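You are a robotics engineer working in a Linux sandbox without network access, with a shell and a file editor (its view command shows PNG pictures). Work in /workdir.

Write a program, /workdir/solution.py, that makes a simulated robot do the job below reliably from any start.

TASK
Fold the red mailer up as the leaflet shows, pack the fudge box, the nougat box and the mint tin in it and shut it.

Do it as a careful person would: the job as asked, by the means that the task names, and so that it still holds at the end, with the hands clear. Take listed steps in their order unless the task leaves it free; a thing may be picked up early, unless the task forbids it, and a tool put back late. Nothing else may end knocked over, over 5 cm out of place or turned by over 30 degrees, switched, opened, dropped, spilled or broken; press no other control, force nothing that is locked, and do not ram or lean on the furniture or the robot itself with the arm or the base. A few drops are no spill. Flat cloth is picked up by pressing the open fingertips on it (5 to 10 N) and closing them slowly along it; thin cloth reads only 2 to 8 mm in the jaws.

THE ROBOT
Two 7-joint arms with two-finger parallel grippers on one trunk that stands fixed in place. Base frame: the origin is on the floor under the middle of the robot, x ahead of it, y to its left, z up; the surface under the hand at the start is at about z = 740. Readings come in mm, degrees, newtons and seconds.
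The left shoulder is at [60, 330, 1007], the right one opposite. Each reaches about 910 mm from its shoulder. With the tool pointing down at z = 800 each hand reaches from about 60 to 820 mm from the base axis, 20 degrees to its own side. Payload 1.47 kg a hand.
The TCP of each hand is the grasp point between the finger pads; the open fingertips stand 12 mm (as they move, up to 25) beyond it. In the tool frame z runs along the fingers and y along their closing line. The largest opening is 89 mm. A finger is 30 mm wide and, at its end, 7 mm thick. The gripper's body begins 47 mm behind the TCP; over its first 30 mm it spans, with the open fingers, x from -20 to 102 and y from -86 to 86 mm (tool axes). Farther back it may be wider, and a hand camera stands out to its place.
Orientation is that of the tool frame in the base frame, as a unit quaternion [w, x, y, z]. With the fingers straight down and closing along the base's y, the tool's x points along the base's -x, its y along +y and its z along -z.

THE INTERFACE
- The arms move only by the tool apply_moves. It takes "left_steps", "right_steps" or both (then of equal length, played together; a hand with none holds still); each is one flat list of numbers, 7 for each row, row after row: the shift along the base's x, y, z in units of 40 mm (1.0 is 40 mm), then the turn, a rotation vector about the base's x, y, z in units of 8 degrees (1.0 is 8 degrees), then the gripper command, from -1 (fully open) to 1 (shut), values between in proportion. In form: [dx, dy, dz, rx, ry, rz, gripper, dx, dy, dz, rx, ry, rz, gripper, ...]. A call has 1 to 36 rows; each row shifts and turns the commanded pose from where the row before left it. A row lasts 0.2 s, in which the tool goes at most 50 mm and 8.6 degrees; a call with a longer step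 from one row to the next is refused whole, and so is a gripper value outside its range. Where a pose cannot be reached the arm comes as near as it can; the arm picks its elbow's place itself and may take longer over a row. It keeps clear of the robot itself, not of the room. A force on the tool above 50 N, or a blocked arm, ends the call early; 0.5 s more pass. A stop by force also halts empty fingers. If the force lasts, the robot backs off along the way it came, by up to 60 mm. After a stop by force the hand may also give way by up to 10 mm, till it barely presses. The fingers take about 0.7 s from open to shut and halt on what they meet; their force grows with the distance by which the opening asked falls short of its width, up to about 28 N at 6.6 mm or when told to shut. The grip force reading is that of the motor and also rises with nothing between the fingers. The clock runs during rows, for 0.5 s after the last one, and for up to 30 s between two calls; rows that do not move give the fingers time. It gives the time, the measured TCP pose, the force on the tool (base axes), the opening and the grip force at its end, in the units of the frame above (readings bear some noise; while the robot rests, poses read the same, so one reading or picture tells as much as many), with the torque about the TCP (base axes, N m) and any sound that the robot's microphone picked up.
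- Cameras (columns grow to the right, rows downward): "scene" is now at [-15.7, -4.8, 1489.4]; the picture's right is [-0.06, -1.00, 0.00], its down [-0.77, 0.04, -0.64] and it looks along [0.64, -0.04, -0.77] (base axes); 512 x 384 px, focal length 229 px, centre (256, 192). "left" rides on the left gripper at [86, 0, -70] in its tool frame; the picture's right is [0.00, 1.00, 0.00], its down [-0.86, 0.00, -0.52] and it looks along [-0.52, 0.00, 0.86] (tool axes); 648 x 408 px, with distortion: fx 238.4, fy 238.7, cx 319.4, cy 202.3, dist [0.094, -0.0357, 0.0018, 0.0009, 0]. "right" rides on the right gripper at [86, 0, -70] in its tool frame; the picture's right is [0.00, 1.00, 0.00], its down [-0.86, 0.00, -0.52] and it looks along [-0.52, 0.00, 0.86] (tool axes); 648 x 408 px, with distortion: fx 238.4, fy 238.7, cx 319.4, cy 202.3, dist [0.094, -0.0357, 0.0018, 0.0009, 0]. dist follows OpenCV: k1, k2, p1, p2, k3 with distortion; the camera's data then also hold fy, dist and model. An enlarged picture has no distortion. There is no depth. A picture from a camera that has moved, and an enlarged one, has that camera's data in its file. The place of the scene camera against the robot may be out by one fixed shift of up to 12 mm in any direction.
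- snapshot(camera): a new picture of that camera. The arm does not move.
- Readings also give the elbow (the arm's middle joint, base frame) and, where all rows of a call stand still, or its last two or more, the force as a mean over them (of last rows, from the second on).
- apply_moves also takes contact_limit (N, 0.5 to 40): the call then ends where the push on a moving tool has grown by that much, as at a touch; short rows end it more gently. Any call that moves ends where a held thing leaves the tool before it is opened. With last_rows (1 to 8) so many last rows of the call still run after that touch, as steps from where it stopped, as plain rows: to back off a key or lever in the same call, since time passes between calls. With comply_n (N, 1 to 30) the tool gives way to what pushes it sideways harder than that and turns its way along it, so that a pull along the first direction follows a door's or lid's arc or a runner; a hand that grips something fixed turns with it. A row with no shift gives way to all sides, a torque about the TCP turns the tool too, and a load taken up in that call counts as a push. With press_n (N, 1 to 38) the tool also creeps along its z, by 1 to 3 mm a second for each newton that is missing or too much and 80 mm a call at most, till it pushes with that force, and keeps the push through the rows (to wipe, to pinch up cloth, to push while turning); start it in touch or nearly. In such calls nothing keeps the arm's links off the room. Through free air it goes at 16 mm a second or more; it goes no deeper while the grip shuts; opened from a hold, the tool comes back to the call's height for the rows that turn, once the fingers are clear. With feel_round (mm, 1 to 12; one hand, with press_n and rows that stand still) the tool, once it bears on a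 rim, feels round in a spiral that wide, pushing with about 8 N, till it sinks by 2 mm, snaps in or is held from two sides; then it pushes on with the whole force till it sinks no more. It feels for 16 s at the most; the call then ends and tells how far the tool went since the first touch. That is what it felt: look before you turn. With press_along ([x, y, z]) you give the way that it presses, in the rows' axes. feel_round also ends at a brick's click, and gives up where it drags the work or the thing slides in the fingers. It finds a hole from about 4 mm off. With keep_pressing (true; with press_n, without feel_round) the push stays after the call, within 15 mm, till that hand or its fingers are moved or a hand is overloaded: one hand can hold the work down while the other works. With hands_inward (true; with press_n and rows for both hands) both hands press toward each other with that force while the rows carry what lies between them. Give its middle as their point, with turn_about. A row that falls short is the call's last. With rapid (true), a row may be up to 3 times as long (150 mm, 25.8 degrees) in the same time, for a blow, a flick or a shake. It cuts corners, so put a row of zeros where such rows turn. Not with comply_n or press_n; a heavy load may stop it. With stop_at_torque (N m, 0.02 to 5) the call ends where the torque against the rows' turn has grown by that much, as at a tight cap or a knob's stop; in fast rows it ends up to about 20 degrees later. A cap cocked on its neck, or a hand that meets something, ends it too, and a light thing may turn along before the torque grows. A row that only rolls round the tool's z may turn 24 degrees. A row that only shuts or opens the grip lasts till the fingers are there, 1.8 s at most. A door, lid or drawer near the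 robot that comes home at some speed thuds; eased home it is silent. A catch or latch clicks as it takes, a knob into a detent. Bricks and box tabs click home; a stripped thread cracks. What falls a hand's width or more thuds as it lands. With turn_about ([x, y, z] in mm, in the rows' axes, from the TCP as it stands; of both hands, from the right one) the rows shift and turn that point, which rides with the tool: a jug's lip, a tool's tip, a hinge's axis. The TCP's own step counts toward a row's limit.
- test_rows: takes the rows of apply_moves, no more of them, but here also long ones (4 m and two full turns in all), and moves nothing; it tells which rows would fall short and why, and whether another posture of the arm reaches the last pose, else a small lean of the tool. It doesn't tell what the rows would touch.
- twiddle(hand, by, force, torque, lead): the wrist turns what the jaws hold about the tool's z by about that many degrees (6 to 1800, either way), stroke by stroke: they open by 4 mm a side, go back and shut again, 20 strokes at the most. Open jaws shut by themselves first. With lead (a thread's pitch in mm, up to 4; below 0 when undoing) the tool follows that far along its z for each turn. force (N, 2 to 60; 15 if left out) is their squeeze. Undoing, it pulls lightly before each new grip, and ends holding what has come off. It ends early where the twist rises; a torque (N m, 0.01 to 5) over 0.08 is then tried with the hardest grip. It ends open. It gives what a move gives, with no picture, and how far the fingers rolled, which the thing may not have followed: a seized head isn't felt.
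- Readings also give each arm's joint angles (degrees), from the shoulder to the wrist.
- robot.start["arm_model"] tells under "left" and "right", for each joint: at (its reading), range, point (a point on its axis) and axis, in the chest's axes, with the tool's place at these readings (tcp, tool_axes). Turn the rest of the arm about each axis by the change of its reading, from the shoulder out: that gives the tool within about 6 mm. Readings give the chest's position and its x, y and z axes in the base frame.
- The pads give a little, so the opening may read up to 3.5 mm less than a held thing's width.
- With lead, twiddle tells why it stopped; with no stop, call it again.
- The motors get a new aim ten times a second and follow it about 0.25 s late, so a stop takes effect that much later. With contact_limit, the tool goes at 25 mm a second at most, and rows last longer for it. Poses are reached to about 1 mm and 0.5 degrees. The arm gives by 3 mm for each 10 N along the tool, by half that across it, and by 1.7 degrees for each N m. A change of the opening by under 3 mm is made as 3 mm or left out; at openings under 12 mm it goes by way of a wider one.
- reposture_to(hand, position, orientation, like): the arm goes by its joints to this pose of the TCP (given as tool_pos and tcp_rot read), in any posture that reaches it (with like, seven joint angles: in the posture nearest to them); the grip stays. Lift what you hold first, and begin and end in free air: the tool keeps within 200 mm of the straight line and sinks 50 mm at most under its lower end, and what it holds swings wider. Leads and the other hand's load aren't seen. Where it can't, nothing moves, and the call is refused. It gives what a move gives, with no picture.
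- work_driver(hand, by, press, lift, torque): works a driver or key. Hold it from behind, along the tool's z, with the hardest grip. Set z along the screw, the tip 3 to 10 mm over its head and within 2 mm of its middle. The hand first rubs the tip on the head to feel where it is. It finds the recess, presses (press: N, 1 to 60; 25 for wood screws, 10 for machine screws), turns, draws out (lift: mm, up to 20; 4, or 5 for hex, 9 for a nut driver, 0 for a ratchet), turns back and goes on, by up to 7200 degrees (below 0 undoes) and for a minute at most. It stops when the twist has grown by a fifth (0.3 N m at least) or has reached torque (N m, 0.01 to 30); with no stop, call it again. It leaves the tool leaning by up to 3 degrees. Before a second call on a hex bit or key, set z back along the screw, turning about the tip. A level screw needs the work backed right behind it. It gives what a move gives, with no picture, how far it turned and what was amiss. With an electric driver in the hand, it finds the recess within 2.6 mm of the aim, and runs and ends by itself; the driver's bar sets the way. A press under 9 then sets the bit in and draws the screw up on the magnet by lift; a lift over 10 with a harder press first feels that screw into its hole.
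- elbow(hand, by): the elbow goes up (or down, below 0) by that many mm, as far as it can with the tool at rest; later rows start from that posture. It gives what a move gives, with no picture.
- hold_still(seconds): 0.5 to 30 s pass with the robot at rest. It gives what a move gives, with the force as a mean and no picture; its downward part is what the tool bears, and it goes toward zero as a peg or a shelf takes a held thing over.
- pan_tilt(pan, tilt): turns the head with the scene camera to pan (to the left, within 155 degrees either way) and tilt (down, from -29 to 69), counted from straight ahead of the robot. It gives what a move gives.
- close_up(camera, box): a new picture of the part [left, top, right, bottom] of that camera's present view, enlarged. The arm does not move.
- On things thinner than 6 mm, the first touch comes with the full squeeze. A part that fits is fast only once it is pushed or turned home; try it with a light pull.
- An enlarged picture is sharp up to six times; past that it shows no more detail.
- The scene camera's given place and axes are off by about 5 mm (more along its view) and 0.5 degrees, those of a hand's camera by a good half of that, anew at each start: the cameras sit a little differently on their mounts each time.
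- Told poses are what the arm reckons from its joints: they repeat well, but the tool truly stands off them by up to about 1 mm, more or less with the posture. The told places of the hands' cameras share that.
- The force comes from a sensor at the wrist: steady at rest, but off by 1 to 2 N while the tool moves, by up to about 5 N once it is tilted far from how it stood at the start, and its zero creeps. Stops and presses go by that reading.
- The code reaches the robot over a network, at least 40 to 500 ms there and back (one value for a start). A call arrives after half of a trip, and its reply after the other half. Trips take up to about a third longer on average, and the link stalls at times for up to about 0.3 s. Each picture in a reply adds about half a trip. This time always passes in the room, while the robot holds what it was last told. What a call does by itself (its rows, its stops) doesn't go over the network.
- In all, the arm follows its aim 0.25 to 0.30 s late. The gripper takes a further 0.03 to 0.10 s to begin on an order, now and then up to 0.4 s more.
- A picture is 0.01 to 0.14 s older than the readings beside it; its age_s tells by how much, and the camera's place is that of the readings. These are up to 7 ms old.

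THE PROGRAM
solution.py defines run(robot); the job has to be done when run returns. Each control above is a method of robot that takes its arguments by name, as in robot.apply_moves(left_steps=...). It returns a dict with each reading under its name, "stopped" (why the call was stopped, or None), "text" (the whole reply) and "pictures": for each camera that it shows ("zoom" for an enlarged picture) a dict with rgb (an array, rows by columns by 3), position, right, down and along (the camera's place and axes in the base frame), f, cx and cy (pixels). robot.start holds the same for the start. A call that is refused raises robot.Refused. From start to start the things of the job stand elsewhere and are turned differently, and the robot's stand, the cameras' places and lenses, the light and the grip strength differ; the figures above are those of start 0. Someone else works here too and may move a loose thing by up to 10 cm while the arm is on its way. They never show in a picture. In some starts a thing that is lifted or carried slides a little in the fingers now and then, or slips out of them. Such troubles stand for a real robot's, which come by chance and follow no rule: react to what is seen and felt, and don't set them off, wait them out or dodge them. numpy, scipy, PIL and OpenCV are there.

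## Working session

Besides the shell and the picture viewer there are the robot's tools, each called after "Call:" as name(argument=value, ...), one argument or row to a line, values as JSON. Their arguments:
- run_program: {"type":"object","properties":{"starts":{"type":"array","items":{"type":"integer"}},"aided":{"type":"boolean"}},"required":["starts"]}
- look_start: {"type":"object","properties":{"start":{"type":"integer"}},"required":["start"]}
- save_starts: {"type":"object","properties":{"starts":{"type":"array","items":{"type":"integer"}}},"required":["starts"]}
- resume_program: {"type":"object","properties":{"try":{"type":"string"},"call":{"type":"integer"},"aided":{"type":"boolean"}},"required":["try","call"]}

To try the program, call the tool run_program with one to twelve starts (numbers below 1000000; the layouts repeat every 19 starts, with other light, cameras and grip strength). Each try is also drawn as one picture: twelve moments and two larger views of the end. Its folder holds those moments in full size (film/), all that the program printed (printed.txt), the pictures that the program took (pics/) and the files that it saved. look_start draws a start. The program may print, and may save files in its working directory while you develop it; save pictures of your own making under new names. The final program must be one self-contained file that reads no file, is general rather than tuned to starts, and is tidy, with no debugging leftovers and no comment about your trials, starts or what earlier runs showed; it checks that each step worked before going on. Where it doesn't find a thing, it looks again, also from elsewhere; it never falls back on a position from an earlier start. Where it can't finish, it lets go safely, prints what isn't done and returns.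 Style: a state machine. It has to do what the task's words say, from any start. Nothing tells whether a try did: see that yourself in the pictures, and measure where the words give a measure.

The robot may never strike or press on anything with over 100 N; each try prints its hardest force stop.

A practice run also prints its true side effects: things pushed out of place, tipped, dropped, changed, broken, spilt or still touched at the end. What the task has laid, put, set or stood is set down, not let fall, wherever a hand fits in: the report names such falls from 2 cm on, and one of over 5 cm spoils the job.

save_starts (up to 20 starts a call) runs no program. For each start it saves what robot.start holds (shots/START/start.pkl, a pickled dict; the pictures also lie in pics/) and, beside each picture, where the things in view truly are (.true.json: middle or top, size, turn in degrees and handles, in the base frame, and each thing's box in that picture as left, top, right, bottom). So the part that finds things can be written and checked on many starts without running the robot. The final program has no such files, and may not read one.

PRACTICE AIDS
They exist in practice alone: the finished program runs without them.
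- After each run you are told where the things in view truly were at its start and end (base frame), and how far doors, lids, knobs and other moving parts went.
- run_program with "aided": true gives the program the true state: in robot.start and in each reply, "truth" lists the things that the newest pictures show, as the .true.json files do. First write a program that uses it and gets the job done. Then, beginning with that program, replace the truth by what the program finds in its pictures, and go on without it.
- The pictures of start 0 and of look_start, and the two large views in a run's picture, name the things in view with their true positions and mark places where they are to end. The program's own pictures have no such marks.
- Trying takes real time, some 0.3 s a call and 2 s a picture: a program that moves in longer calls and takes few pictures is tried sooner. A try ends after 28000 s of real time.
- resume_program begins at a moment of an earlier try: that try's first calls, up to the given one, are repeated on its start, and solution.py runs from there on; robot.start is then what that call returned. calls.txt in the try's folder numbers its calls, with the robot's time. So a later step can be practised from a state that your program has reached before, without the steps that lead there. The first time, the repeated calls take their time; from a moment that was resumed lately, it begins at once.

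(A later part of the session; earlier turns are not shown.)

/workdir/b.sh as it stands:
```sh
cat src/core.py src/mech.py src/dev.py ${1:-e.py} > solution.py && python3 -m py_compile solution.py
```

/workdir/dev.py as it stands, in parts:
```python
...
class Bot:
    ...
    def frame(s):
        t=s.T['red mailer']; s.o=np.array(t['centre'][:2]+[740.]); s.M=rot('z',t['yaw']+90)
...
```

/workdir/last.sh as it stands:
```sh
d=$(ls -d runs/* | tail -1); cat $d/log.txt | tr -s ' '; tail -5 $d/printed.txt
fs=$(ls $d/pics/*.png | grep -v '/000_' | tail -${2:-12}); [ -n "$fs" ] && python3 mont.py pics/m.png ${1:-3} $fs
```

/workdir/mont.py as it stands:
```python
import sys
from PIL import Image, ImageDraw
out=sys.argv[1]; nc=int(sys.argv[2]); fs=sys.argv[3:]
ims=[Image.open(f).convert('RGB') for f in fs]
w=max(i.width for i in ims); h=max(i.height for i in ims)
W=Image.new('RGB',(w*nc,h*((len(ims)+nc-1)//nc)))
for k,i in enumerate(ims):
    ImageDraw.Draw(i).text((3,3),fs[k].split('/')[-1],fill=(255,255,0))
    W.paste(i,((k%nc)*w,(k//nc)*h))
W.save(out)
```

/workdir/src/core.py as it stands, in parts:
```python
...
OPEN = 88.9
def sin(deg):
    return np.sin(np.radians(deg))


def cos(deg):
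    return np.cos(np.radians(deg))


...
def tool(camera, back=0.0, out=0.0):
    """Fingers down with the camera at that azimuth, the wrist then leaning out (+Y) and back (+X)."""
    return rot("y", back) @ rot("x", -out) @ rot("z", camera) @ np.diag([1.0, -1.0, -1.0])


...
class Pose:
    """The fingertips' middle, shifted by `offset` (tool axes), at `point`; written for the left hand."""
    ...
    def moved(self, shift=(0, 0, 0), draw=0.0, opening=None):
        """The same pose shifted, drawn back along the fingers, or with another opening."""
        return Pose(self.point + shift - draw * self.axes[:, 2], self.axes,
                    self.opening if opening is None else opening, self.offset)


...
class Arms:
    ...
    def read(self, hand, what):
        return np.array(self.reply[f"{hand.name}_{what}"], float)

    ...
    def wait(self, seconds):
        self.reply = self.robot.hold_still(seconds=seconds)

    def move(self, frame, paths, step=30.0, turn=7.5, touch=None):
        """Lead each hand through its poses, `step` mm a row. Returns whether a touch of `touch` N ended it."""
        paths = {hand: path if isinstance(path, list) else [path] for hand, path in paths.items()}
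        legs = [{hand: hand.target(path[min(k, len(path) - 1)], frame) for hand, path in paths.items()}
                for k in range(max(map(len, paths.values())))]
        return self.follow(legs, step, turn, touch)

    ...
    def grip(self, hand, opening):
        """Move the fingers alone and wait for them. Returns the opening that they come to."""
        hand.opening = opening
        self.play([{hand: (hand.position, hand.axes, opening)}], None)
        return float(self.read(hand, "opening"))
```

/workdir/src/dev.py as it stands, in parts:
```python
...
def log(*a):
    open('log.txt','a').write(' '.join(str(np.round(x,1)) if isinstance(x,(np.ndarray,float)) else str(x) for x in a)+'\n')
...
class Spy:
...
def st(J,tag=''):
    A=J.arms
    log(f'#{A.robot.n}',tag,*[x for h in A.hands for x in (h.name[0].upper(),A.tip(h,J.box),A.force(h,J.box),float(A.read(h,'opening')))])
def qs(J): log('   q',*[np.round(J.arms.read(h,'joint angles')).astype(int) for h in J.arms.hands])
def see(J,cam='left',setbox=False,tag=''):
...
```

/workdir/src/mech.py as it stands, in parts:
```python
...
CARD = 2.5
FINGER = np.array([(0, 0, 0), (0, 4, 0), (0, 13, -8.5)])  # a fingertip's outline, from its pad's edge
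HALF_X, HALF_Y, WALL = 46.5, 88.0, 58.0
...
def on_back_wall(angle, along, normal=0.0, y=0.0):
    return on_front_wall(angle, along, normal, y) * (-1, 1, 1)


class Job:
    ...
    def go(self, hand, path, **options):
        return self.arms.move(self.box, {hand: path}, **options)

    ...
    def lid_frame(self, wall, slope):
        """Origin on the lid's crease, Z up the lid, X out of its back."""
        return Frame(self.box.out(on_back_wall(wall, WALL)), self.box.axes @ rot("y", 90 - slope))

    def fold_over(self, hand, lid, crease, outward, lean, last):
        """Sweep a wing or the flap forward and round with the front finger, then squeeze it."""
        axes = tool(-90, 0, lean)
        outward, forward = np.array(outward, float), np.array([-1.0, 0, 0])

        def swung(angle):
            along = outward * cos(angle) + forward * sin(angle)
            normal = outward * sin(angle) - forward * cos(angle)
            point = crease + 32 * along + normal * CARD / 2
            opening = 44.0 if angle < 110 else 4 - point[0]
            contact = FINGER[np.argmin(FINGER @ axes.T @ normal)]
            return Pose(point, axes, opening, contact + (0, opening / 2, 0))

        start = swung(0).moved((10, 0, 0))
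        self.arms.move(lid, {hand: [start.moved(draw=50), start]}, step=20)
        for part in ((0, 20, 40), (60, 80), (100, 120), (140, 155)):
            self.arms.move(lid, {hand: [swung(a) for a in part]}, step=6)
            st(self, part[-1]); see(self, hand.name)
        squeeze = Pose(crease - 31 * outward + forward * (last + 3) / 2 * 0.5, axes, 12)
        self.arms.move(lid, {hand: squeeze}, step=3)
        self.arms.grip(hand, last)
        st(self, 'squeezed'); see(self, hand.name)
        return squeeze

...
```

```bash
cd /workdir && bash last.sh 5 25
```

```text
#1 see off [431. 0. 1.] -1.0 tilt 0 fw=91 lbe=89 llw=1 lwt=88 lid=13 rbe=89 rfe=89 riw=92 rlw=-0 row=90 rwt=87 tf=1
 q [ 158 -25 -116 93 -23 76 -45] [ 87 -98 -102 130 -24 51 -86]
#5 lid held L [100.3 61. 241.5] [ 0.2 0.2 -0.2] 44.3 R [ 70. 62.2 110.7] [-0.1 0.6 0.9] 2.8
#6 see off [-1. -0. 2.] 0.0 tilt 1 bw=72 fw=91 llw=1 lid=13 rbe=89 rfe=89 riw=92 rlw=-0 row=90 rwt=87 tf=1
#8 40 L [ 92.5 30.4 163.2] [3.6 0.5 1.8] 44.3 R [ 67.6 61. 110.6] [-2.9 0.9 0.7] 3.7
#9 see off [-6.9 -3.1 2. ] 4.0 tilt 0 bw=72 fw=91 llw=1 lwt=88 lid=13 rbe=89 riw=92 rlw=3 row=90 rwt=87 tf=10
#10 80 L [ 71. 30.5 157.4] [ 4.9 -0.2 3.9] 45.0 R [ 66.5 60.1 110.4] [-4.4 -0.2 0.6] 5.3
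#11 see off [-15.8 -12.3 2. ] 11.0 tilt 1 bw=72 fw=91 llw=1 lwt=88 lid=14 rbe=89 riw=92 rlw=10 row=90 rwt=87 tf=20
#12 120 L [ 60.5 30.2 136.9] [1.3 2.1 7.2] 35.6 R [ 69.6 63. 108.8] [-2. 2.3 0.7] 3.7
#13 see off [-16.8 -9.3 14. ] 4.0 tilt 13 bw=72 lbe=89 llw=1 lwt=88 lid=25 rbe=89 riw=92 rlw=4 row=90 rwt=87 tf=48
#14 STOP stopped in row 3 (left hand): the held thing left the tool; the commanded pose is now the 
#15 155 L [ 68.5 29. 123.7] [ 2.5 0.2 13.9] 27.6 R [ 70.6 63. 105. ] [-0.2 -2.1 -0.6] 3.1
#16 see off [-16.9 -3.3 24. ] 0.0 tilt 24 bw=72 lbe=89 llw=1 lwt=88 lid=36 rbe=89 riw=92 rlw=-0 row=90 rwt=87 tf=60
#18 squeezed L [ 71.6 29.3 120.7] [ 0.3 1.5 14.9] 27.6 R [ 70.9 63.9 105.3] [ 0.8 0.3 -3.3] 3.1
#19 see off [-17.9 -4.3 30. ] -1.0 tilt 29 bw=72 lbe=89 llw=1 lwt=88 lid=41 rbe=89 riw=92 rlw=-2 row=90 rwt=87 tf=62
#22 see off [-17.9 -8.3 21. ] 2.0 tilt 20 bw=72 fw=91 llw=1 lwt=88 lid=31 rbe=89 riw=92 rlw=2 row=90 rwt=87 tf=36
#25 40 L [ 86. 96.8 103. ] [1.5 3.1 0.7] 42.8 R [ 70.3 63.7 108.9] [-0.9 1.4 3.2] 3.1
#26 see off [-16.9 -8.3 18. ] 3.0 tilt 17 lbe=89 llw=23 lwt=88 lid=29 rbe=89 rfe=89 riw=92 rlw=2 row=90 rwt=87 tf=36
#27 80 L [ 65.4 87.1 105.1] [0.6 4.6 0.2] 43.7 R [ 70.7 64.7 108. ] [-1.2 2.8 2.5] 4.0
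#28 see off [-18.8 -12.3 16. ] 5.0 tilt 15 lbe=89 llw=46 low=90 lwt=88 lid=27 rbe=89 riw=92 rlw=5 row=90 rwt=87 tf=36
#29 120 L [ 57.2 65.3 105.7] [0. 4.3 1. ] 32.9 R [ 71.6 66.1 107.4] [-0.5 3.8 2.1] 3.1
#30 see off [-16.8 -10.3 19. ] 3.0 tilt 18 lbe=89 liw=92 llw=110 low=90 lwt=88 lid=30 rbe=89 riw=92 rlw=3 row=90 rwt=87
#31 155 L [ 63.1 50.3 105.1] [-1. 2.9 0.2] 18.9 R [ 72.2 65.5 107.7] [0.8 2.6 2.1] 3.1
#32 see off [-13.9 -7.2 19. ] 1.0 tilt 18 lbe=89 liw=92 llw=147 low=90 lwt=88 lid=29 rbe=89 riw=92 rlw=1 rwt=87 tf=36
#34 squeezed L [ 68.8 46.9 105. ] [-1. -0.2 1.2] 6.8 R [ 70.8 63.6 108.3] [ 1.6 -0.1 2.3] 2.8
#35 see off [-12.9 -3.2 18. ] 0.0 tilt 17 lbe=89 liw=92 llw=172 lwt=88 lid=28 rbe=89 riw=92 rlw=-1 row=90 rwt=87 tf=36
#39 40 L [ 68.1 47. 105.3] [-1.5 2.3 3. ] 6.8 R [ 86.3 95.9 103.6] [2.1 2.2 0. ] 44.0
#40 see off [-14. -2.2 17. ] -1.0 tilt 16 bw=72 lbe=89 liw=92 llw=172 low=90 lwt=88 lid=28 rbe=89 rlw=35 rwt=87 tf=36
#41 80 L [ 68.4 46.9 104.9] [-1.5 1.9 2.6] 6.8 R [ 65.3 86. 106. ] [1.3 2.5 0.6] 45.0
#42 see off [-14. -2.2 17. ] -1.0 tilt 16 lbe=89 liw=92 llw=172 lwt=88 lid=28 rbe=89 riw=92 rlw=68 row=90 rwt=87 tf=36
#43 120 L [ 70.2 48.3 104.7] [-0.3 3. 2.3] 6.8 R [ 58.2 63.7 106.7] [0.2 2.8 0.9] 33.2
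#44 see off [-12. -2.2 17. ] 0.0 tilt 17 lbe=89 liw=92 llw=172 lwt=88 lid=28 rbe=89 riw=92 rlw=117 row=90 rwt=87 tf=36
#45 155 L [ 70.2 48.2 104.8] [-0.1 2.9 2.5] 6.8 R [ 64.9 49.8 105.6] [0.1 2.3 0.7] 18.3
#46 see off [-12. -2.2 17. ] 0.0 tilt 17 lbe=89 liw=92 llw=172 lwt=88 lid=28 rbe=89 riw=92 rlw=150 row=90 rwt=87 tf=36
#48 squeezed L [ 69.1 47. 104.9] [-0.3 2.8 2.8] 6.8 R [ 70.3 47.9 105.5] [0.6 2.6 0.8] 6.8
#49 see off [-11.9 -3.2 16. ] 1.0 tilt 16 lbe=89 liw=92 llw=172 lwt=88 lid=28 rbe=89 riw=92 rlw=172 row=90 rwt=87 tf=36
#52 see off [-8.9 -5.2 15. ] 3.0 tilt 16 lbe=89 liw=92 llw=172 low=90 lwt=88 lid=28 rbe=89 rlw=81 row=90 rwt=87 tf=36
#54 see off [ 0.2 -10. 1. ] -6.0 tilt 0 lbe=89 lfe=89 liw=92 llw=104 low=90 lwt=88 rbe=89 riw=92 rlw=81 row=90 rwt=87
 q [ 98 -95 -109 131 -6 40 -99] [ 95 -97 -109 134 -13 38 -94]
#56 see off [ 0.2 -10. 1. ] -6.0 tilt 0 lbe=89 lfe=89 liw=92 llw=104 low=90 lwt=88 rbe=89 riw=92 rlw=81 row=90 rwt=87
```

View /workdir/pics/m.png

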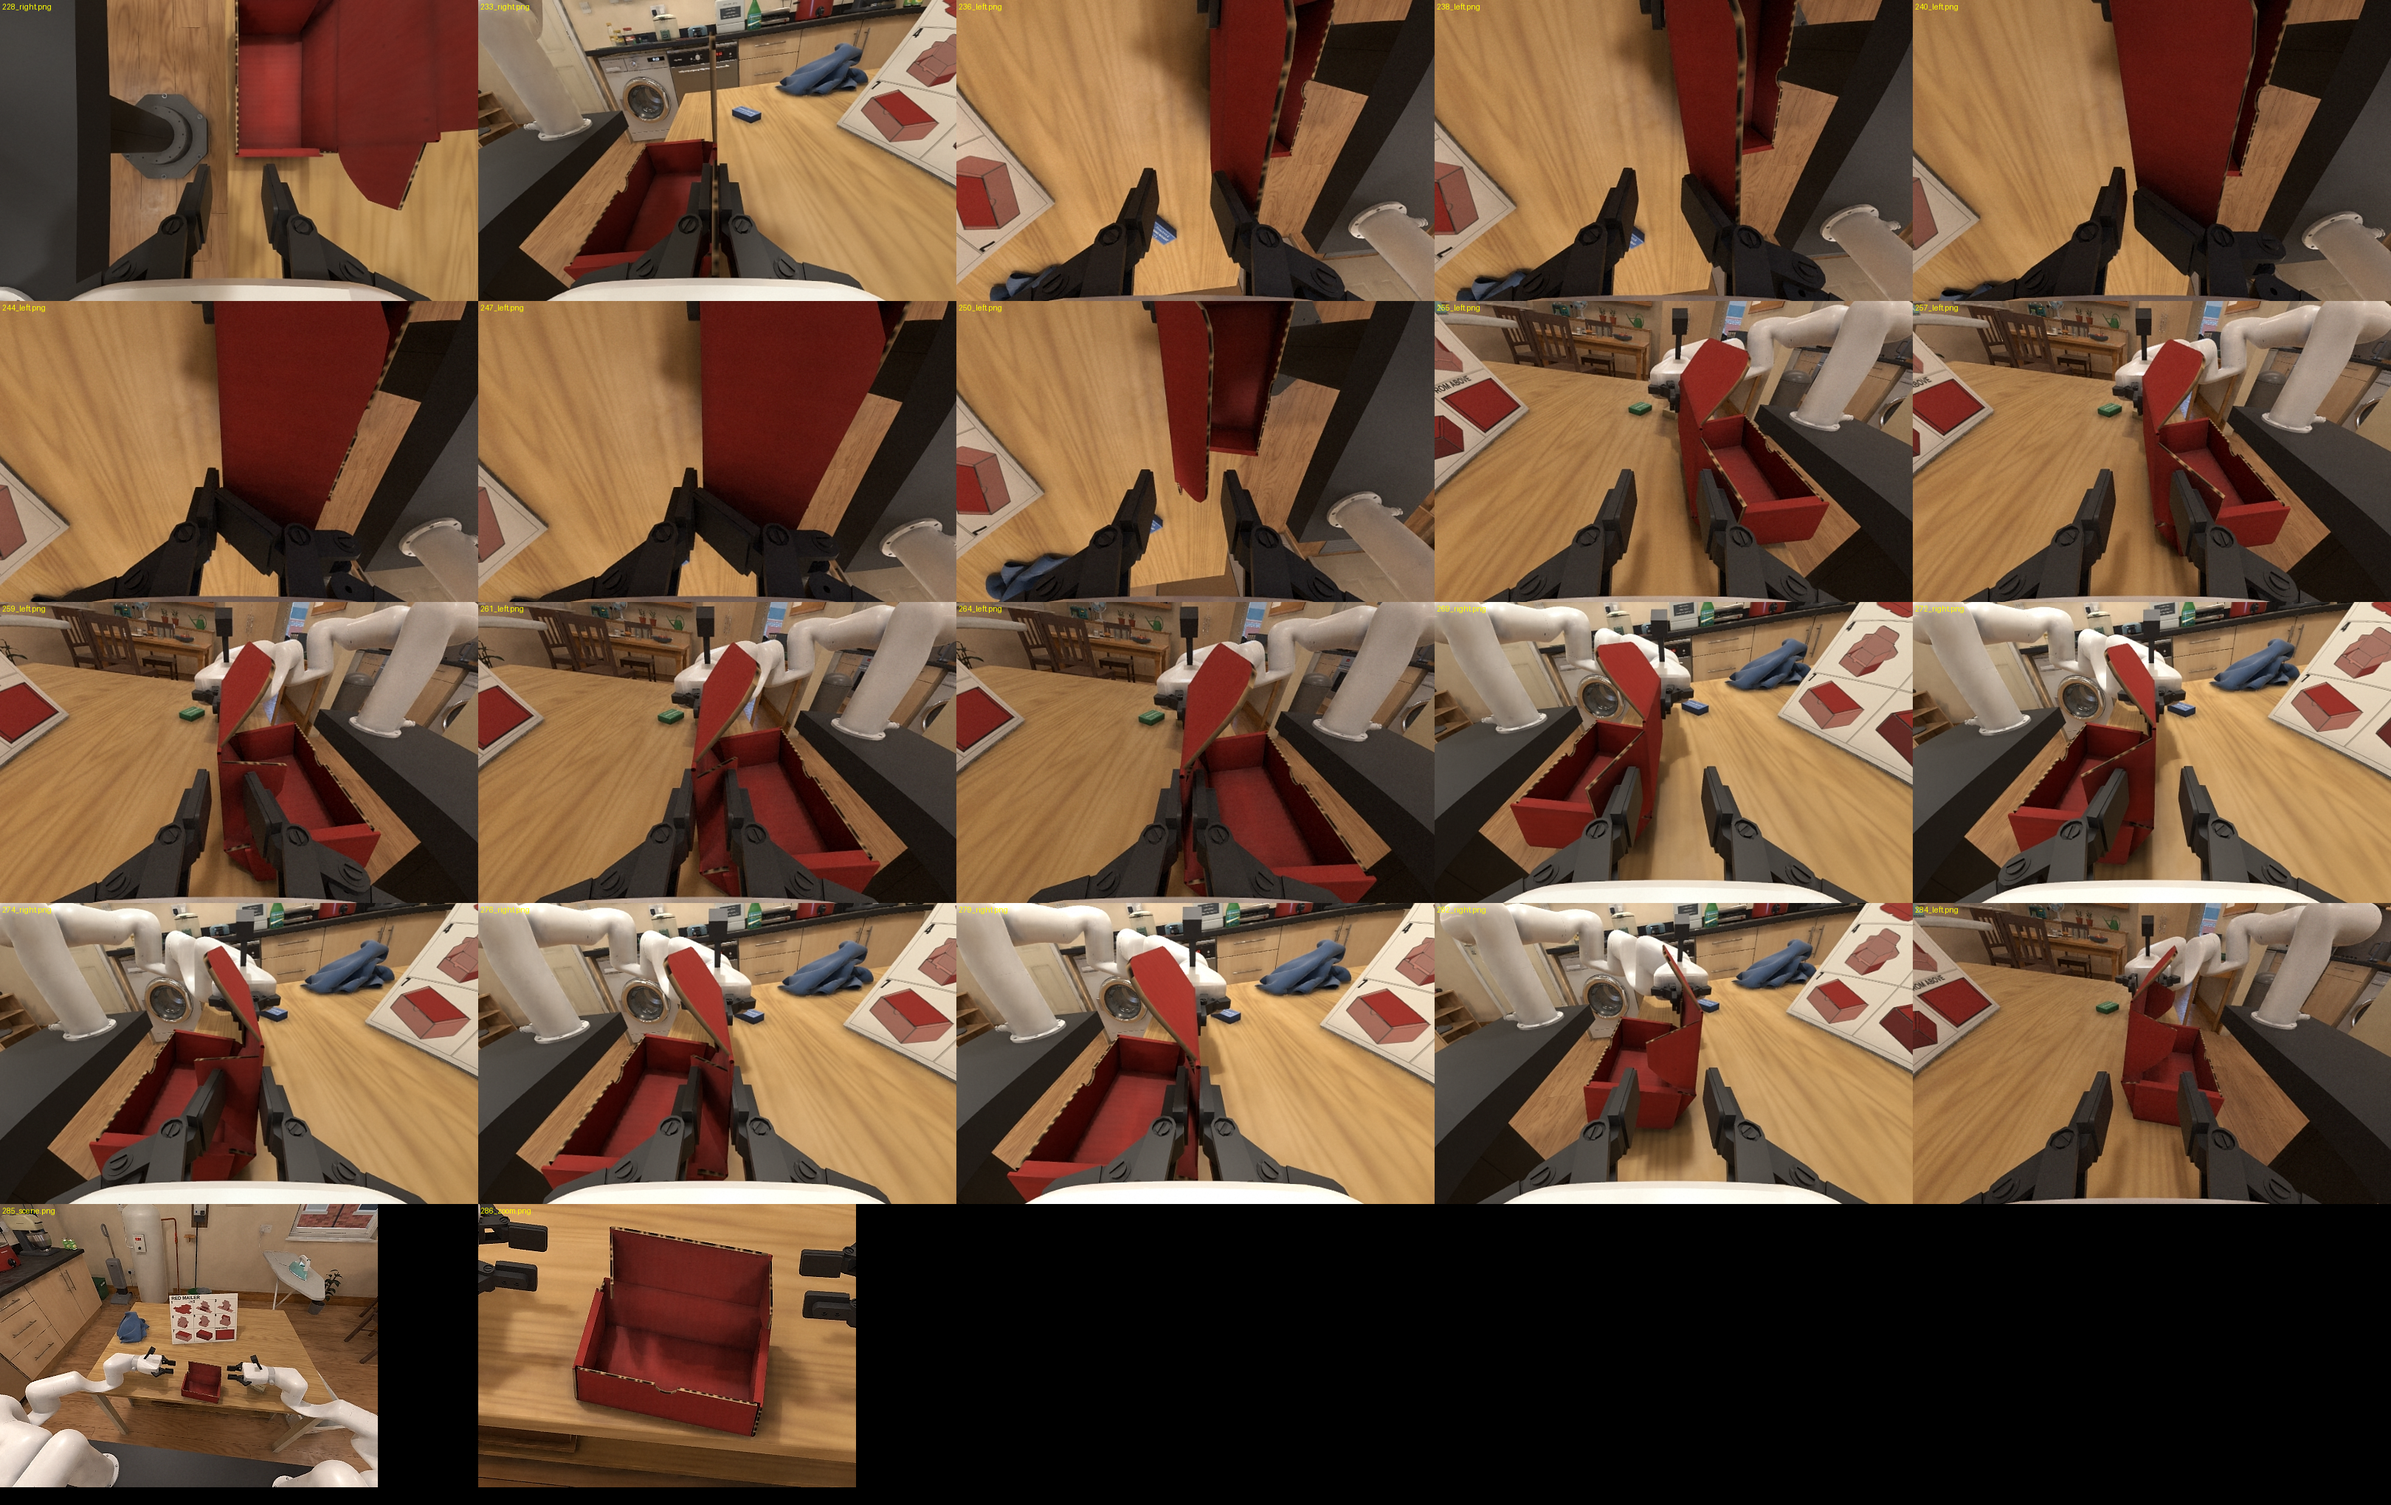

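View /workdir/runs/025_start4/film.png

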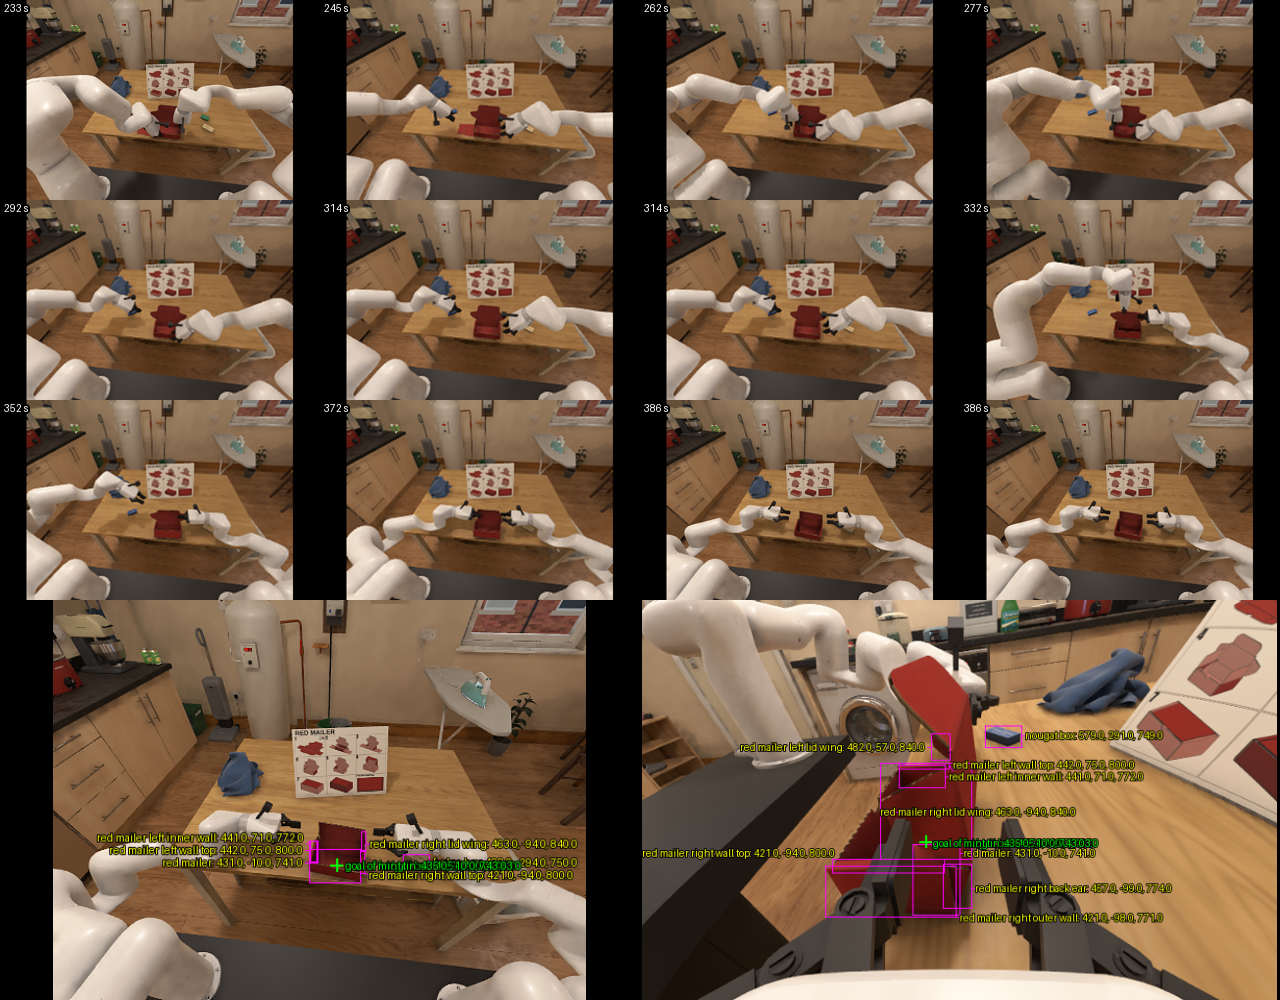

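```bash
cd /workdir && python3 - <<'EOF'
s=open('src/mech.py').read()
i=s.index('    def fold_over(')
s=s[:i]+'''    def swung(self, part, angle):
        """The front finger on a wing or the flap, folded to that angle; in the lid's frame."""
        crease, outward, lean, ahead, aside = {"wing": ((0, 77, 52), (0, 1, 0), 88, 36, 32),
                                               "flap": ((0, -10, 89.5), (0, 0, 1), 0, 44, 36)}[part]
        axes, outward, forward = tool(-90, 0, lean), np.array(outward, float), np.array([-1.0, 0, 0])
        normal = outward * sin(angle) - forward * cos(angle)
        point = crease + aside * cos(angle) * outward + ahead * sin(angle) * forward + normal * CARD / 2
        opening = ahead + 14.0 if angle < 100 else np.interp(angle, (100, 130), (14, 2)) - point[0]
        return Pose(point, axes, opening, FINGER[np.argmin(FINGER @ axes.T @ normal)] + (0, opening / 2, 0))

    def fold_wing(self, hand, lid):
        start = self.swung("wing", 0).moved((12, 0, 0))
        self.arms.move(lid, {hand: [start.moved(draw=50), start]}, step=20)
        self.arms.move(lid, {hand: [self.swung("wing", a) for a in range(0, 161, 20)]}, step=6)
        st(self, 'wing'); see(self, hand.name)
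        self.arms.wait(4)
        back = [self.swung("wing", a) for a in range(140, 39, -20)]
        self.arms.move(lid, {hand: back + [back[-1].moved(draw=60)]}, step=15)
        see(self, hand.name)

    def fold_lid_parts(self, wall, slope):
        left, right = self.arms.hands
        lid = self.lid_frame(wall, slope)
        hold = Pose((0, 60, 54), tool(-90, 0, 88), 44)
        self.arms.move(lid, {right: [hold.moved(draw=90), hold.moved(draw=12)], left: self.swung("wing", 0).moved((12, 0, 0), draw=50)}, step=20)
        self.arms.move(lid, {right: hold.moved(opening=14)}, step=4)
        self.arms.grip(right, 0)
        st(self, 'lid held')
        self.fold_wing(left, lid)
        start = self.swung("flap", 0).moved((12, 0, 0))
        self.arms.move(lid, {left: [Pose((40, 150, 160), tool(-90, 0, 50), 58), start.moved(draw=45), start]})
        for part in ((0, 20, 40), (60, 80), (100, 120), (135, 145)):
            self.arms.move(lid, {left: [self.swung("flap", a) for a in part]}, step=6)
            st(self, part[-1]); see(self, 'left')
        self.arms.grip(right, 14)
        self.arms.move(lid, {right: [hold.moved(draw=25, opening=14), hold.moved(draw=80, opening=30)]}, step=15)
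        self.arms.move(lid, {left: Pose((-2, -10, 58), tool(-90), 12)}, step=3)
        self.arms.grip(left, 0)
        st(self, 'squeezed'); see(self, 'left')
        self.fold_wing(right, lid)

    def vee(self, lid, flap, depth):
        """Upright fingers astride the lid's front crease: one on the lid, one on the flap."""
        crease = on_back_wall(90, WALL) + 89.5 * np.array([-cos(lid), 0, sin(lid)])
        rear = crease[0] + (depth * cos(lid) + CARD / 2) / sin(lid)
        front = crease[0] - (depth * cos(flap - lid) + CARD / 2) / sin(flap - lid)
        return Pose(((rear + front) / 2, -10, crease[2] - depth), tool(-90), rear - front)

    def shut_lid(self):
        left, right = self.arms.hands
        hold = Pose((0, 83, 61), tool(-90, 0, 86), 50, (-15, 0, 0))
        self.go(right, [hold.moved((0, 50, 8)), hold.moved((0, 0, 8))], step=15)
        self.go(right, hold.moved((0, 0, -5)), step=3)
        st(self, 'held down'); see(self, 'right')
        for way in ((90, 160, 30), (75, 145, 28), (60, 135, 26), (42, 124, 25), (32, 120, 23), (22, 112, 18)):
            self.go(left, self.vee(*way), step=6)
            st(self, way); see(self, 'right')
        self.go(right, [hold.moved((0, 0, 5)), hold.moved((0, 70, 15))], step=10)
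        for x, z in ((5, 70), (-5, 63), (-10, 56)):
            self.go(left, Pose((x, -10, z), tool(-90), 75, (0, -37.5, 0)), step=4)
            st(self, z); see(self, 'right')
        self.go(left, Pose((-10, -10, 110), tool(-90), 75, (0, -37.5, 0)), step=10)
        see(self, 'right'); see(self, 'left')
'''
open('src/mech.py','w').write(s)
EOF
cat > e.py <<'EOF'
def run(robot):
    J=Job(Spy(robot)); A=J.arms; T=A.robot.T; L,R=A.left,A.right
    see(J,'right',setbox=True)
    A.move(J.box,{R:Pose((60,200,130),tool(-90,0,80),44),L:Pose((60,200,130),tool(-90,0,80),44)}); qs(J)
    J.fold_lid_parts(72,84); qs(J)
    see(J,'right',setbox=True)
    J.shut_lid()
    see(J,'scene')
EOF
bash b.sh
```

```text
(no output)
```

Call:
resume_program(
  try="runs/024_start4",
  call=186,
  aided=true,
)

```text
start 4: the program crashed; ended at 377 s after 34 calls; force stops 0; side effects: gift box flap is still touched; picture: runs/026_start4/film.png
truly, at the start (base frame, mm): red mailer middle [467.0, -27.0, 741.0], turned -93.0 degrees; fudge box middle [488.0, -294.0, 750.0], turned -120.0 degrees; red mailer inside top [471.0, -28.0, 743.0], turned -93.0 degrees; nougat box middle [579.0, 291.0, 749.0], turned 122.0 degrees; mint tin middle [584.0, -289.0, 749.0], turned -118.0 degrees; red mailer left inner wall middle [476.0, 154.0, 741.0], turned to -0.0 degrees (shut 90.0, open 0.0); red mailer left wall top middle [474.0, 122.0, 741.0], turned to -0.0 degrees (shut 90.0, open 0.0); red mailer left outer wall middle [473.0, 90.0, 741.0], turned to -0.0 degrees (shut 90.0, open 0.0); red mailer left front ear middle [398.0, 81.0, 741.0], turned to -0.0 degrees (shut 90.0, open 0.0); red mailer right inner wall middle [458.0, -209.0, 741.0], turned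 to -0.0 degrees (shut 90.0, open 0.0); red mailer right wall top middle [460.0, -177.0, 741.0], turned to -0.0 degrees (shut 90.0, open 0.0); red mailer right outer wall middle [461.0, -145.0, 741.0], turned to -0.0 degrees (shut 90.0, open 0.0); red mailer right front ear middle [388.0, -129.0, 741.0], turned to -0.0 degrees (shut 90.0, open 0.0); red mailer left back ear middle [546.0, 74.0, 741.0], turned to 0.0 degrees (shut 90.0, open 0.0); red mailer right back ear middle [536.0, -136.0, 741.0], turned to 0.0 degrees (shut 90.0, open 0.0); red mailer front wall middle [392.0, -24.0, 741.0], turned to -0.0 degrees (shut 90.0, open 0.0)
truly, at the end (base frame, mm): red mailer middle [360.0, 77.0, 777.0], turned -128.0 degrees; fudge box middle [488.0, -294.0, 750.0], turned -120.0 degrees; red mailer inside top [363.0, 74.0, 774.0], turned -128.0 degrees; nougat box middle [579.0, 291.0, 749.0], turned 122.0 degrees; mint tin middle [584.0, -289.0, 749.0], turned -118.0 degrees; red mailer tuck flap middle [485.0, -20.0, 844.0], turned to 39.3 degrees (shut 90.0, open 0.0); red mailer right lid wing middle [393.0, -72.0, 792.0], turned to 4.0 degrees (shut 90.0, open 0.0); red mailer right wall top middle [343.0, -18.0, 814.0], turned to 87.1 degrees (shut 90.0, open 0.0); red mailer right outer wall middle [324.0, -7.0, 795.0], turned to 89.5 degrees (shut 90.0, open 0.0); red mailer right back ear middle [346.0, -20.0, 770.0], turned to 89.2 degrees (shut 90.0, open 0.0); red mailer right inner wall middle [329.0, -2.0, 796.0], turned to 92.1 degrees (shut 90.0, open 0.0); red mailer lid middle [454.0, 4.0, 791.0], turned to 18.0 degrees (shut 90.0, open 0.0); red mailer left lid wing middle [490.0, 74.0, 807.0], turned to 89.3 degrees (shut 90.0, open 0.0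); red mailer left wall top middle [447.0, 117.0, 814.0], turned to 87.8 degrees (shut 90.0, open 0.0); red mailer back wall middle [405.0, 42.0, 752.0], turned to 71.7 degrees (shut 90.0, open 0.0); red mailer front wall middle [354.0, 81.0, 830.0], turned to 90.6 degrees (shut 90.0, open 0.0)
truly, parts that move: red mailer left inner wall turns from 90 (shut) to 0 (open) degrees: -0 at the start, -0 to 91.5 on the way, 91.5 at the end; red mailer left wall top turns from 90 (shut) to 0 (open) degrees: -0 at the start, -0 to 87.8 on the way, 87.8 at the end; red mailer left outer wall turns from 90 (shut) to 0 (open) degrees: -0 at the start, -0 to 89.5 on the way, 89.5 at the end; red mailer left front ear turns from 90 (shut) to 0 (open) degrees: -0 at the start, -0 to 89.4 on the way, 89.4 at the end; red mailer right inner wall turns from 90 (shut) to 0 (open) degrees: -0 at the start, -0 to 92.1 on the way, 92.1 at the end; red mailer right wall top turns from 90 (shut) to 0 (open) degrees: -0 at the start, -0 to 87.2 on the way, 87.1 at the end; red mailer right outer wall turns from 90 (shut) to 0 (open) degrees: -0 at the start, -0 to 89.5 on the way, 89.5 at the end; red mailer right front ear turns from 90 (shut) to 0 (open) degrees: -0 at the start, -0 to 89.4 on the way, 89.4 at the end
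Traceback (most recent call last):
  File "solution.py", line 519, in run
    J.shut_lid()
    ~~~~~~~~~~^^
  File "solution.py", line 432, in shut_lid
    self.go(right, [hold.moved((0, 50, 8)), hold.moved((0, 0, 8))], step=15)
    ~~~~~~~^^^^^^^^^^^^^^^^^^^^^^^^^^^^^^^^^^^^^^^^^^^^^^^^^^^^^^^^^^^^^^^^^
  File "solution.py", line 222, in go
    return self.arms.move(self.box, {hand: path}, **options)
           ~~~~~~~~~~~~~~^^^^^^^^^^^^^^^^^^^^^^^^^^^^^^^^^^^
  File "solution.py", line 140, in move
    return self.follow(legs, step, turn, touch)
           ~~~~~~~~~~~^^^^^^^^^^^^^^^^^^^^^^^^^
  File "solution.py", line 156, in follow
    marks, stop = self.play(marks, touch)
                  ~~~~~~~~~^^^^^^^^^^^^^^
  File "solution.py", line 495, in play
    return _play(self,marks,touch)
  File "solution.py", line 190, in play
    raise Trouble("a pose is out of reach")
<run_path>.Trouble: a pose is out of reach
```

```bash
cd /workdir && bash last.sh 5 25 && python3 -c "
from PIL import Image
i=Image.open('pics/m.png'); i.thumbnail((1900,1900)); i.save('pics/m.png')"
```

```text
#1 see off [431. 0. 1.] -1.0 tilt 0 fw=91 lbe=89 llw=1 lwt=88 lid=13 rbe=89 rfe=89 riw=92 rlw=-0 row=90 rwt=87 tf=1
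 q [ 96 -72 -107 128 12 50 -113] [ 86 -99 -102 130 -25 51 -86]
#5 lid held L [121. 149.9 103.7] [-0.3 0.9 0. ] 50.5 R [ 70.1 60.2 110.5] [0.1 0.5 1. ] 2.8
#7 wing L [ 63.7 47. 107.6] [-0.8 2.2 -0.1] 15.2 R [ 71.1 61.4 110.6] [0.8 1.5 0.7] 2.8
#8 see off [-1. -1. 2.] 0.0 tilt 1 lbe=89 liw=91 llw=157 low=90 lwt=88 lid=13 rbe=89 riw=92 rlw=0 rwt=87 tf=1
#11 see off [-1. -0. 2.] 0.0 tilt 1 bw=72 lbe=89 llw=89 lwt=88 lid=13 rbe=89 riw=92 rlw=-0 row=90 rwt=87 tf=1
#13 40 L [ 92.4 -10.6 164.9] [ 3.9 -0. 3. ] 57.7 R [ 67.9 59.3 110.1] [-3.2 -0. 0.6] 3.1
#14 see off [-5. -1.1 2. ] 2.0 tilt 1 bw=72 fw=91 lbe=89 llw=89 lwt=88 lid=14 rbe=89 riw=92 rlw=1 row=90 rwt=87 tf=20
#15 80 L [ 66.4 -10.4 155.3] [ 4. -0.5 1.9] 58.9 R [ 67.3 58.7 110.2] [-4. -0.3 0.7] 3.1
#16 see off [-6. -1.1 2. ] 2.0 tilt 1 bw=72 fw=91 lbe=89 llw=89 lwt=88 lid=14 rbe=89 riw=92 rlw=2 row=90 rwt=87 tf=43
#17 120 L [ 55.6 -12. 133.8] [0.9 1.1 4.8] 48.7 R [ 69.8 60.3 110. ] [-0.4 1. 0.6] 3.1
#18 see off [-5. -1.1 5. ] 1.0 tilt 4 bw=72 fw=91 lbe=89 llw=89 lwt=88 lid=17 rbe=89 riw=92 rlw=1 row=90 rwt=87 tf=62
#19 145 L [ 61.3 -12.8 125.6] [ 3.4 1.1 11.6] 33.5 R [ 69.6 60.6 108.7] [-1.7 1. -0.7] 3.1
#20 see off [-6. -0.1 6. ] 0.0 tilt 5 bw=72 fw=91 lbe=89 llw=89 lwt=88 lid=18 rbe=89 riw=92 rlw=0 row=90 rwt=87 tf=69
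#23 STOP stopped in row 4 (left hand): the held thing left the tool; the commanded pose is now the 
#25 squeezed L [ 68.9 -11.8 117.5] [ 1. -1.4 6.2] 31.6 R [ 70.1 139.7 113.5] [0.3 0.2 0.6] 30.4
#26 see off [-3. -0.1 16. ] 1.0 tilt 18 bw=72 fw=91 lbe=89 llw=89 lwt=88 lid=36 rbe=89 riw=92 rlw=0 row=90 rwt=87 tf=67
#28 wing L [ 69.2 -9.3 112.1] [0.3 0.3 0.2] 31.6 R [ 64.6 47.3 108.7] [0.3 0.4 0.8] 15.2
#29 see off [-72.3 75.7 36. ] -38.0 tilt 50 bw=72 fw=91 liw=92 llw=89 lwt=88 lid=18 rbe=89 riw=92 rlw=4 row=90 rwt=87 tf=39
#32 see off [-72.3 75.7 36. ] -37.0 tilt 50 bw=72 fw=91 liw=92 llw=89 lwt=88 lid=18 rbe=89 riw=92 rlw=4 row=90 rwt=87 tf=39
 q [ 162 -60 -100 93 -54 82 -22] [ 98 -98 -108 125 -10 44 -96]
#33 see off [-72.3 75.7 36. ] -37.0 tilt 50 bw=72 fw=91 liw=92 llw=89 lwt=88 lid=18 rbe=89 riw=92 rlw=4 row=90 rwt=87 tf=39
#34 right hand out of reach, approached as far as the arm can: row 14 (row 14: the arm would meet the robot's body; short by 15.0 mm and 2.0 degrees)
  File "solution.py", line 495, in play
    return _play(self,marks,touch)
  File "solution.py", line 190, in play
    raise Trouble("a pose is out of reach")
<run_path>.Trouble: a pose is out of reach
```

View /workdir/pics/m.png

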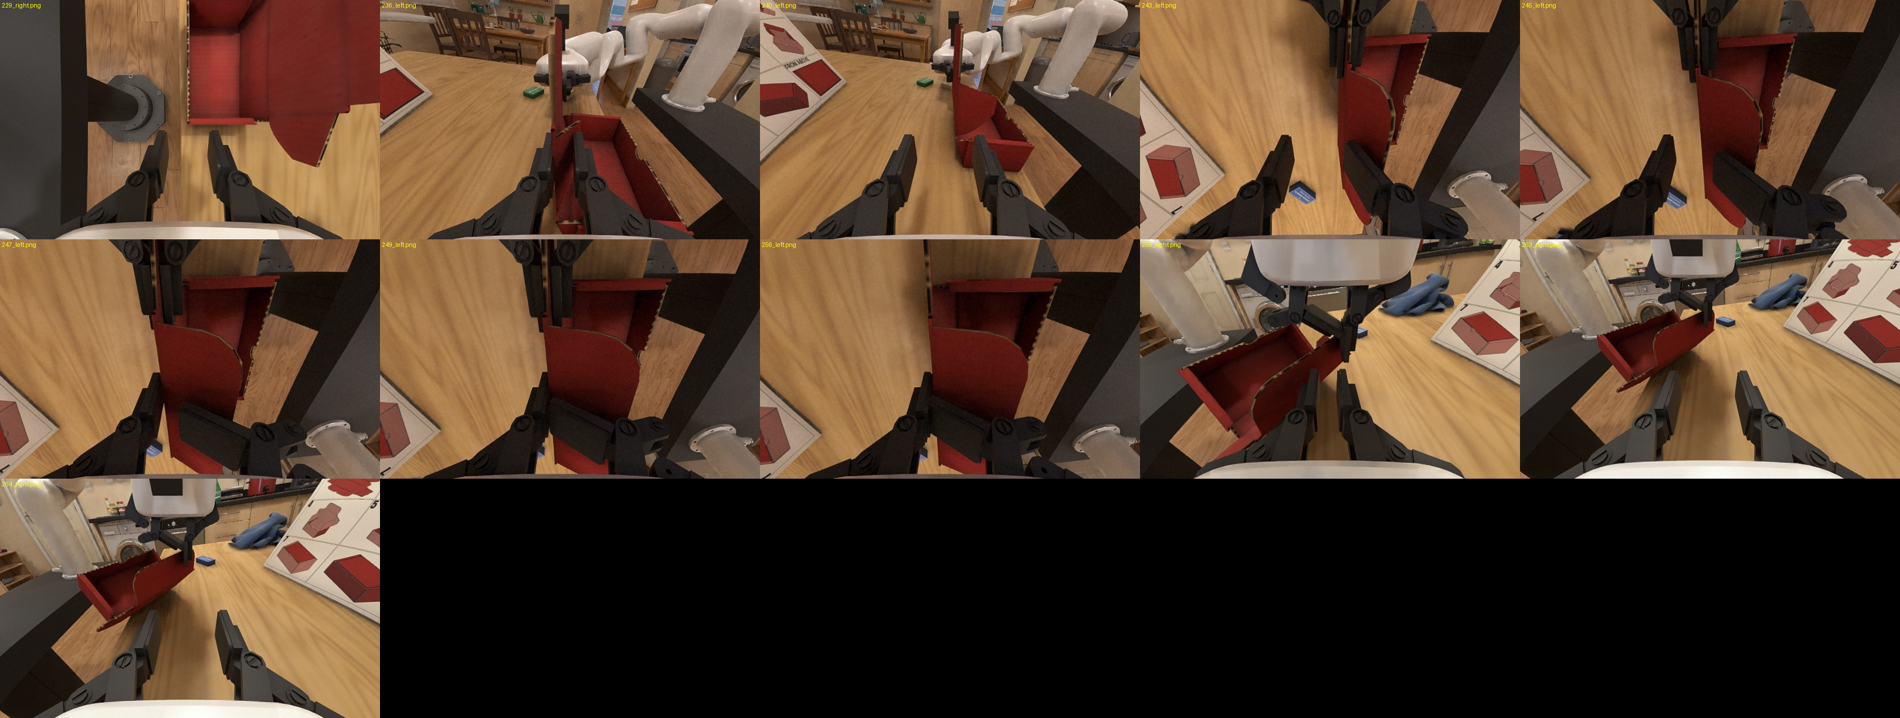

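```bash
cd /workdir
python3 - <<'EOF'
s=open('src/mech.py').read()
s=s.replace("opening = ahead + 14.0 if angle < 100 else np.interp(angle, (100, 130), (14, 2)) - point[0]","opening = np.interp(angle, (55, 75), (0, ahead + 14)) if angle < 100 else np.interp(angle, (100, 130), (14, 2)) - point[0]")
s=s.replace('[self.swung("wing", a) for a in range(0, 161, 20)]','[self.swung("wing", a) for a in (0, 20, 40, 55, 65, 75, 90, 110, 130, 145, 160)]')
s=s.replace('back = [self.swung("wing", a) for a in range(140, 39, -20)]','back = [self.swung("wing", a) for a in (140, 120, 100, 75)]')
s=s.replace("back + [back[-1].moved(draw=60)]","back + [back[-1].moved(draw=70)]")
s=s.replace("for part in ((0, 20, 40), (60, 80), (100, 120), (135, 145)):","for part in ((0, 20, 40, 55), (65, 75, 90), (105, 120), (135, 145)):")
s=s.replace("Pose((40, 150, 160), tool(-90, 0, 50), 58)","Pose((40, 150, 160), tool(-90, 0, 50), 0)")
open('src/mech.py','w').write(s)
s=open('last.sh').read()
s+='''python3 -c "
from PIL import Image
i=Image.open('pics/m.png'); i.thumbnail((1900,1500)); i.save('pics/m.png')"
'''
open('last.sh','w').write(s)
s=open('e.py').read()
s=s.replace("def run(robot):","def run(robot):\n    try: main(robot)\n    except Trouble as e: log('TROUBLE',e)\ndef main(robot):")
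open('e.py','w').write(s)
EOF
bash b.sh
```

```text
(no output)
```

Call:
resume_program(
  try="runs/024_start4",
  call=186,
  aided=true,
)

```text
start 4: the program ran to its end; ended at 376 s after 33 calls; force stops 0; side effects: gift box flap is still touched; picture: runs/027_start4/film.png
truly, at the start (base frame, mm): red mailer middle [467.0, -27.0, 741.0], turned -93.0 degrees; fudge box middle [488.0, -294.0, 750.0], turned -120.0 degrees; red mailer inside top [471.0, -28.0, 743.0], turned -93.0 degrees; nougat box middle [579.0, 291.0, 749.0], turned 122.0 degrees; mint tin middle [584.0, -289.0, 749.0], turned -118.0 degrees; red mailer left inner wall middle [476.0, 154.0, 741.0], turned to -0.0 degrees (shut 90.0, open 0.0); red mailer left wall top middle [474.0, 122.0, 741.0], turned to -0.0 degrees (shut 90.0, open 0.0); red mailer left outer wall middle [473.0, 90.0, 741.0], turned to -0.0 degrees (shut 90.0, open 0.0); red mailer left front ear middle [398.0, 81.0, 741.0], turned to -0.0 degrees (shut 90.0, open 0.0); red mailer right inner wall middle [458.0, -209.0, 741.0], turned to -0.0 degrees (shut 90.0, open 0.0); red mailer right wall top middle [460.0, -177.0, 741.0], turned to -0.0 degrees (shut 90.0, open 0.0); red mailer right outer wall middle [461.0, -145.0, 741.0], turned to -0.0 degrees (shut 90.0, open 0.0); red mailer right front ear middle [388.0, -129.0, 741.0], turned to -0.0 degrees (shut 90.0, open 0.0); red mailer left back ear middle [546.0, 74.0, 741.0], turned to 0.0 degrees (shut 90.0, open 0.0); red mailer right back ear middle [536.0, -136.0, 741.0], turned to 0.0 degrees (shut 90.0, open 0.0); red mailer front wall middle [392.0, -24.0, 741.0], turned to -0.0 degrees (shut 90.0, open 0.0)
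truly, at the end (base frame, mm): red mailer middle [362.0, 88.0, 775.0], turned -141.0 degrees; fudge box middle [488.0, -294.0, 750.0], turned -120.0 degrees; red mailer inside top [365.0, 85.0, 773.0], turned -141.0 degrees; nougat box middle [579.0, 291.0, 749.0], turned 122.0 degrees; mint tin middle [584.0, -289.0, 749.0], turned -118.0 degrees; red mailer right lid wing middle [360.0, -66.0, 793.0], turned to 0.8 degrees (shut 90.0, open 0.0); red mailer tuck flap middle [459.0, -33.0, 847.0], turned to 47.4 degrees (shut 90.0, open 0.0); red mailer left lid wing middle [488.0, 53.0, 809.0], turned to 90.8 degrees (shut 90.0, open 0.0); red mailer right wall top middle [322.0, 2.0, 814.0], turned to 87.1 degrees (shut 90.0, open 0.0); red mailer lid middle [437.0, -5.0, 793.0], turned to 14.6 degrees (shut 90.0, open 0.0); red mailer right back ear middle [326.0, -2.0, 770.0], turned to 89.2 degrees (shut 90.0, open 0.0); red mailer right outer wall middle [307.0, 16.0, 795.0], turned to 89.5 degrees (shut 90.0, open 0.0); red mailer right inner wall middle [313.0, 20.0, 795.0], turned to 92.1 degrees (shut 90.0, open 0.0); red mailer left wall top middle [456.0, 108.0, 815.0], turned to 87.8 degrees (shut 90.0, open 0.0); red mailer back wall middle [399.0, 43.0, 753.0], turned to 71.7 degrees (shut 90.0, open 0.0); red mailer left back ear middle [459.0, 104.0, 771.0], turned to 89.2 degrees (shut 90.0, open 0.0)
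truly, parts that move: red mailer left inner wall turns from 90 (shut) to 0 (open) degrees: -0 at the start, -0 to 91.5 on the way, 91.5 at the end; red mailer left wall top turns from 90 (shut) to 0 (open) degrees: -0 at the start, -0 to 87.8 on the way, 87.8 at the end; red mailer left outer wall turns from 90 (shut) to 0 (open) degrees: -0 at the start, -0 to 89.5 on the way, 89.5 at the end; red mailer left front ear turns from 90 (shut) to 0 (open) degrees: -0 at the start, -0 to 89.4 on the way, 89.4 at the end; red mailer right inner wall turns from 90 (shut) to 0 (open) degrees: -0 at the start, -0 to 92.1 on the way, 92.1 at the end; red mailer right wall top turns from 90 (shut) to 0 (open) degrees: -0 at the start, -0 to 87.2 on the way, 87.1 at the end; red mailer right outer wall turns from 90 (shut) to 0 (open) degrees: -0 at the start, -0 to 89.5 on the way, 89.5 at the end; red mailer right front ear turns from 90 (shut) to 0 (open) degrees: -0 at the start, -0 to 89.4 on the way, 89.4 at the end
```

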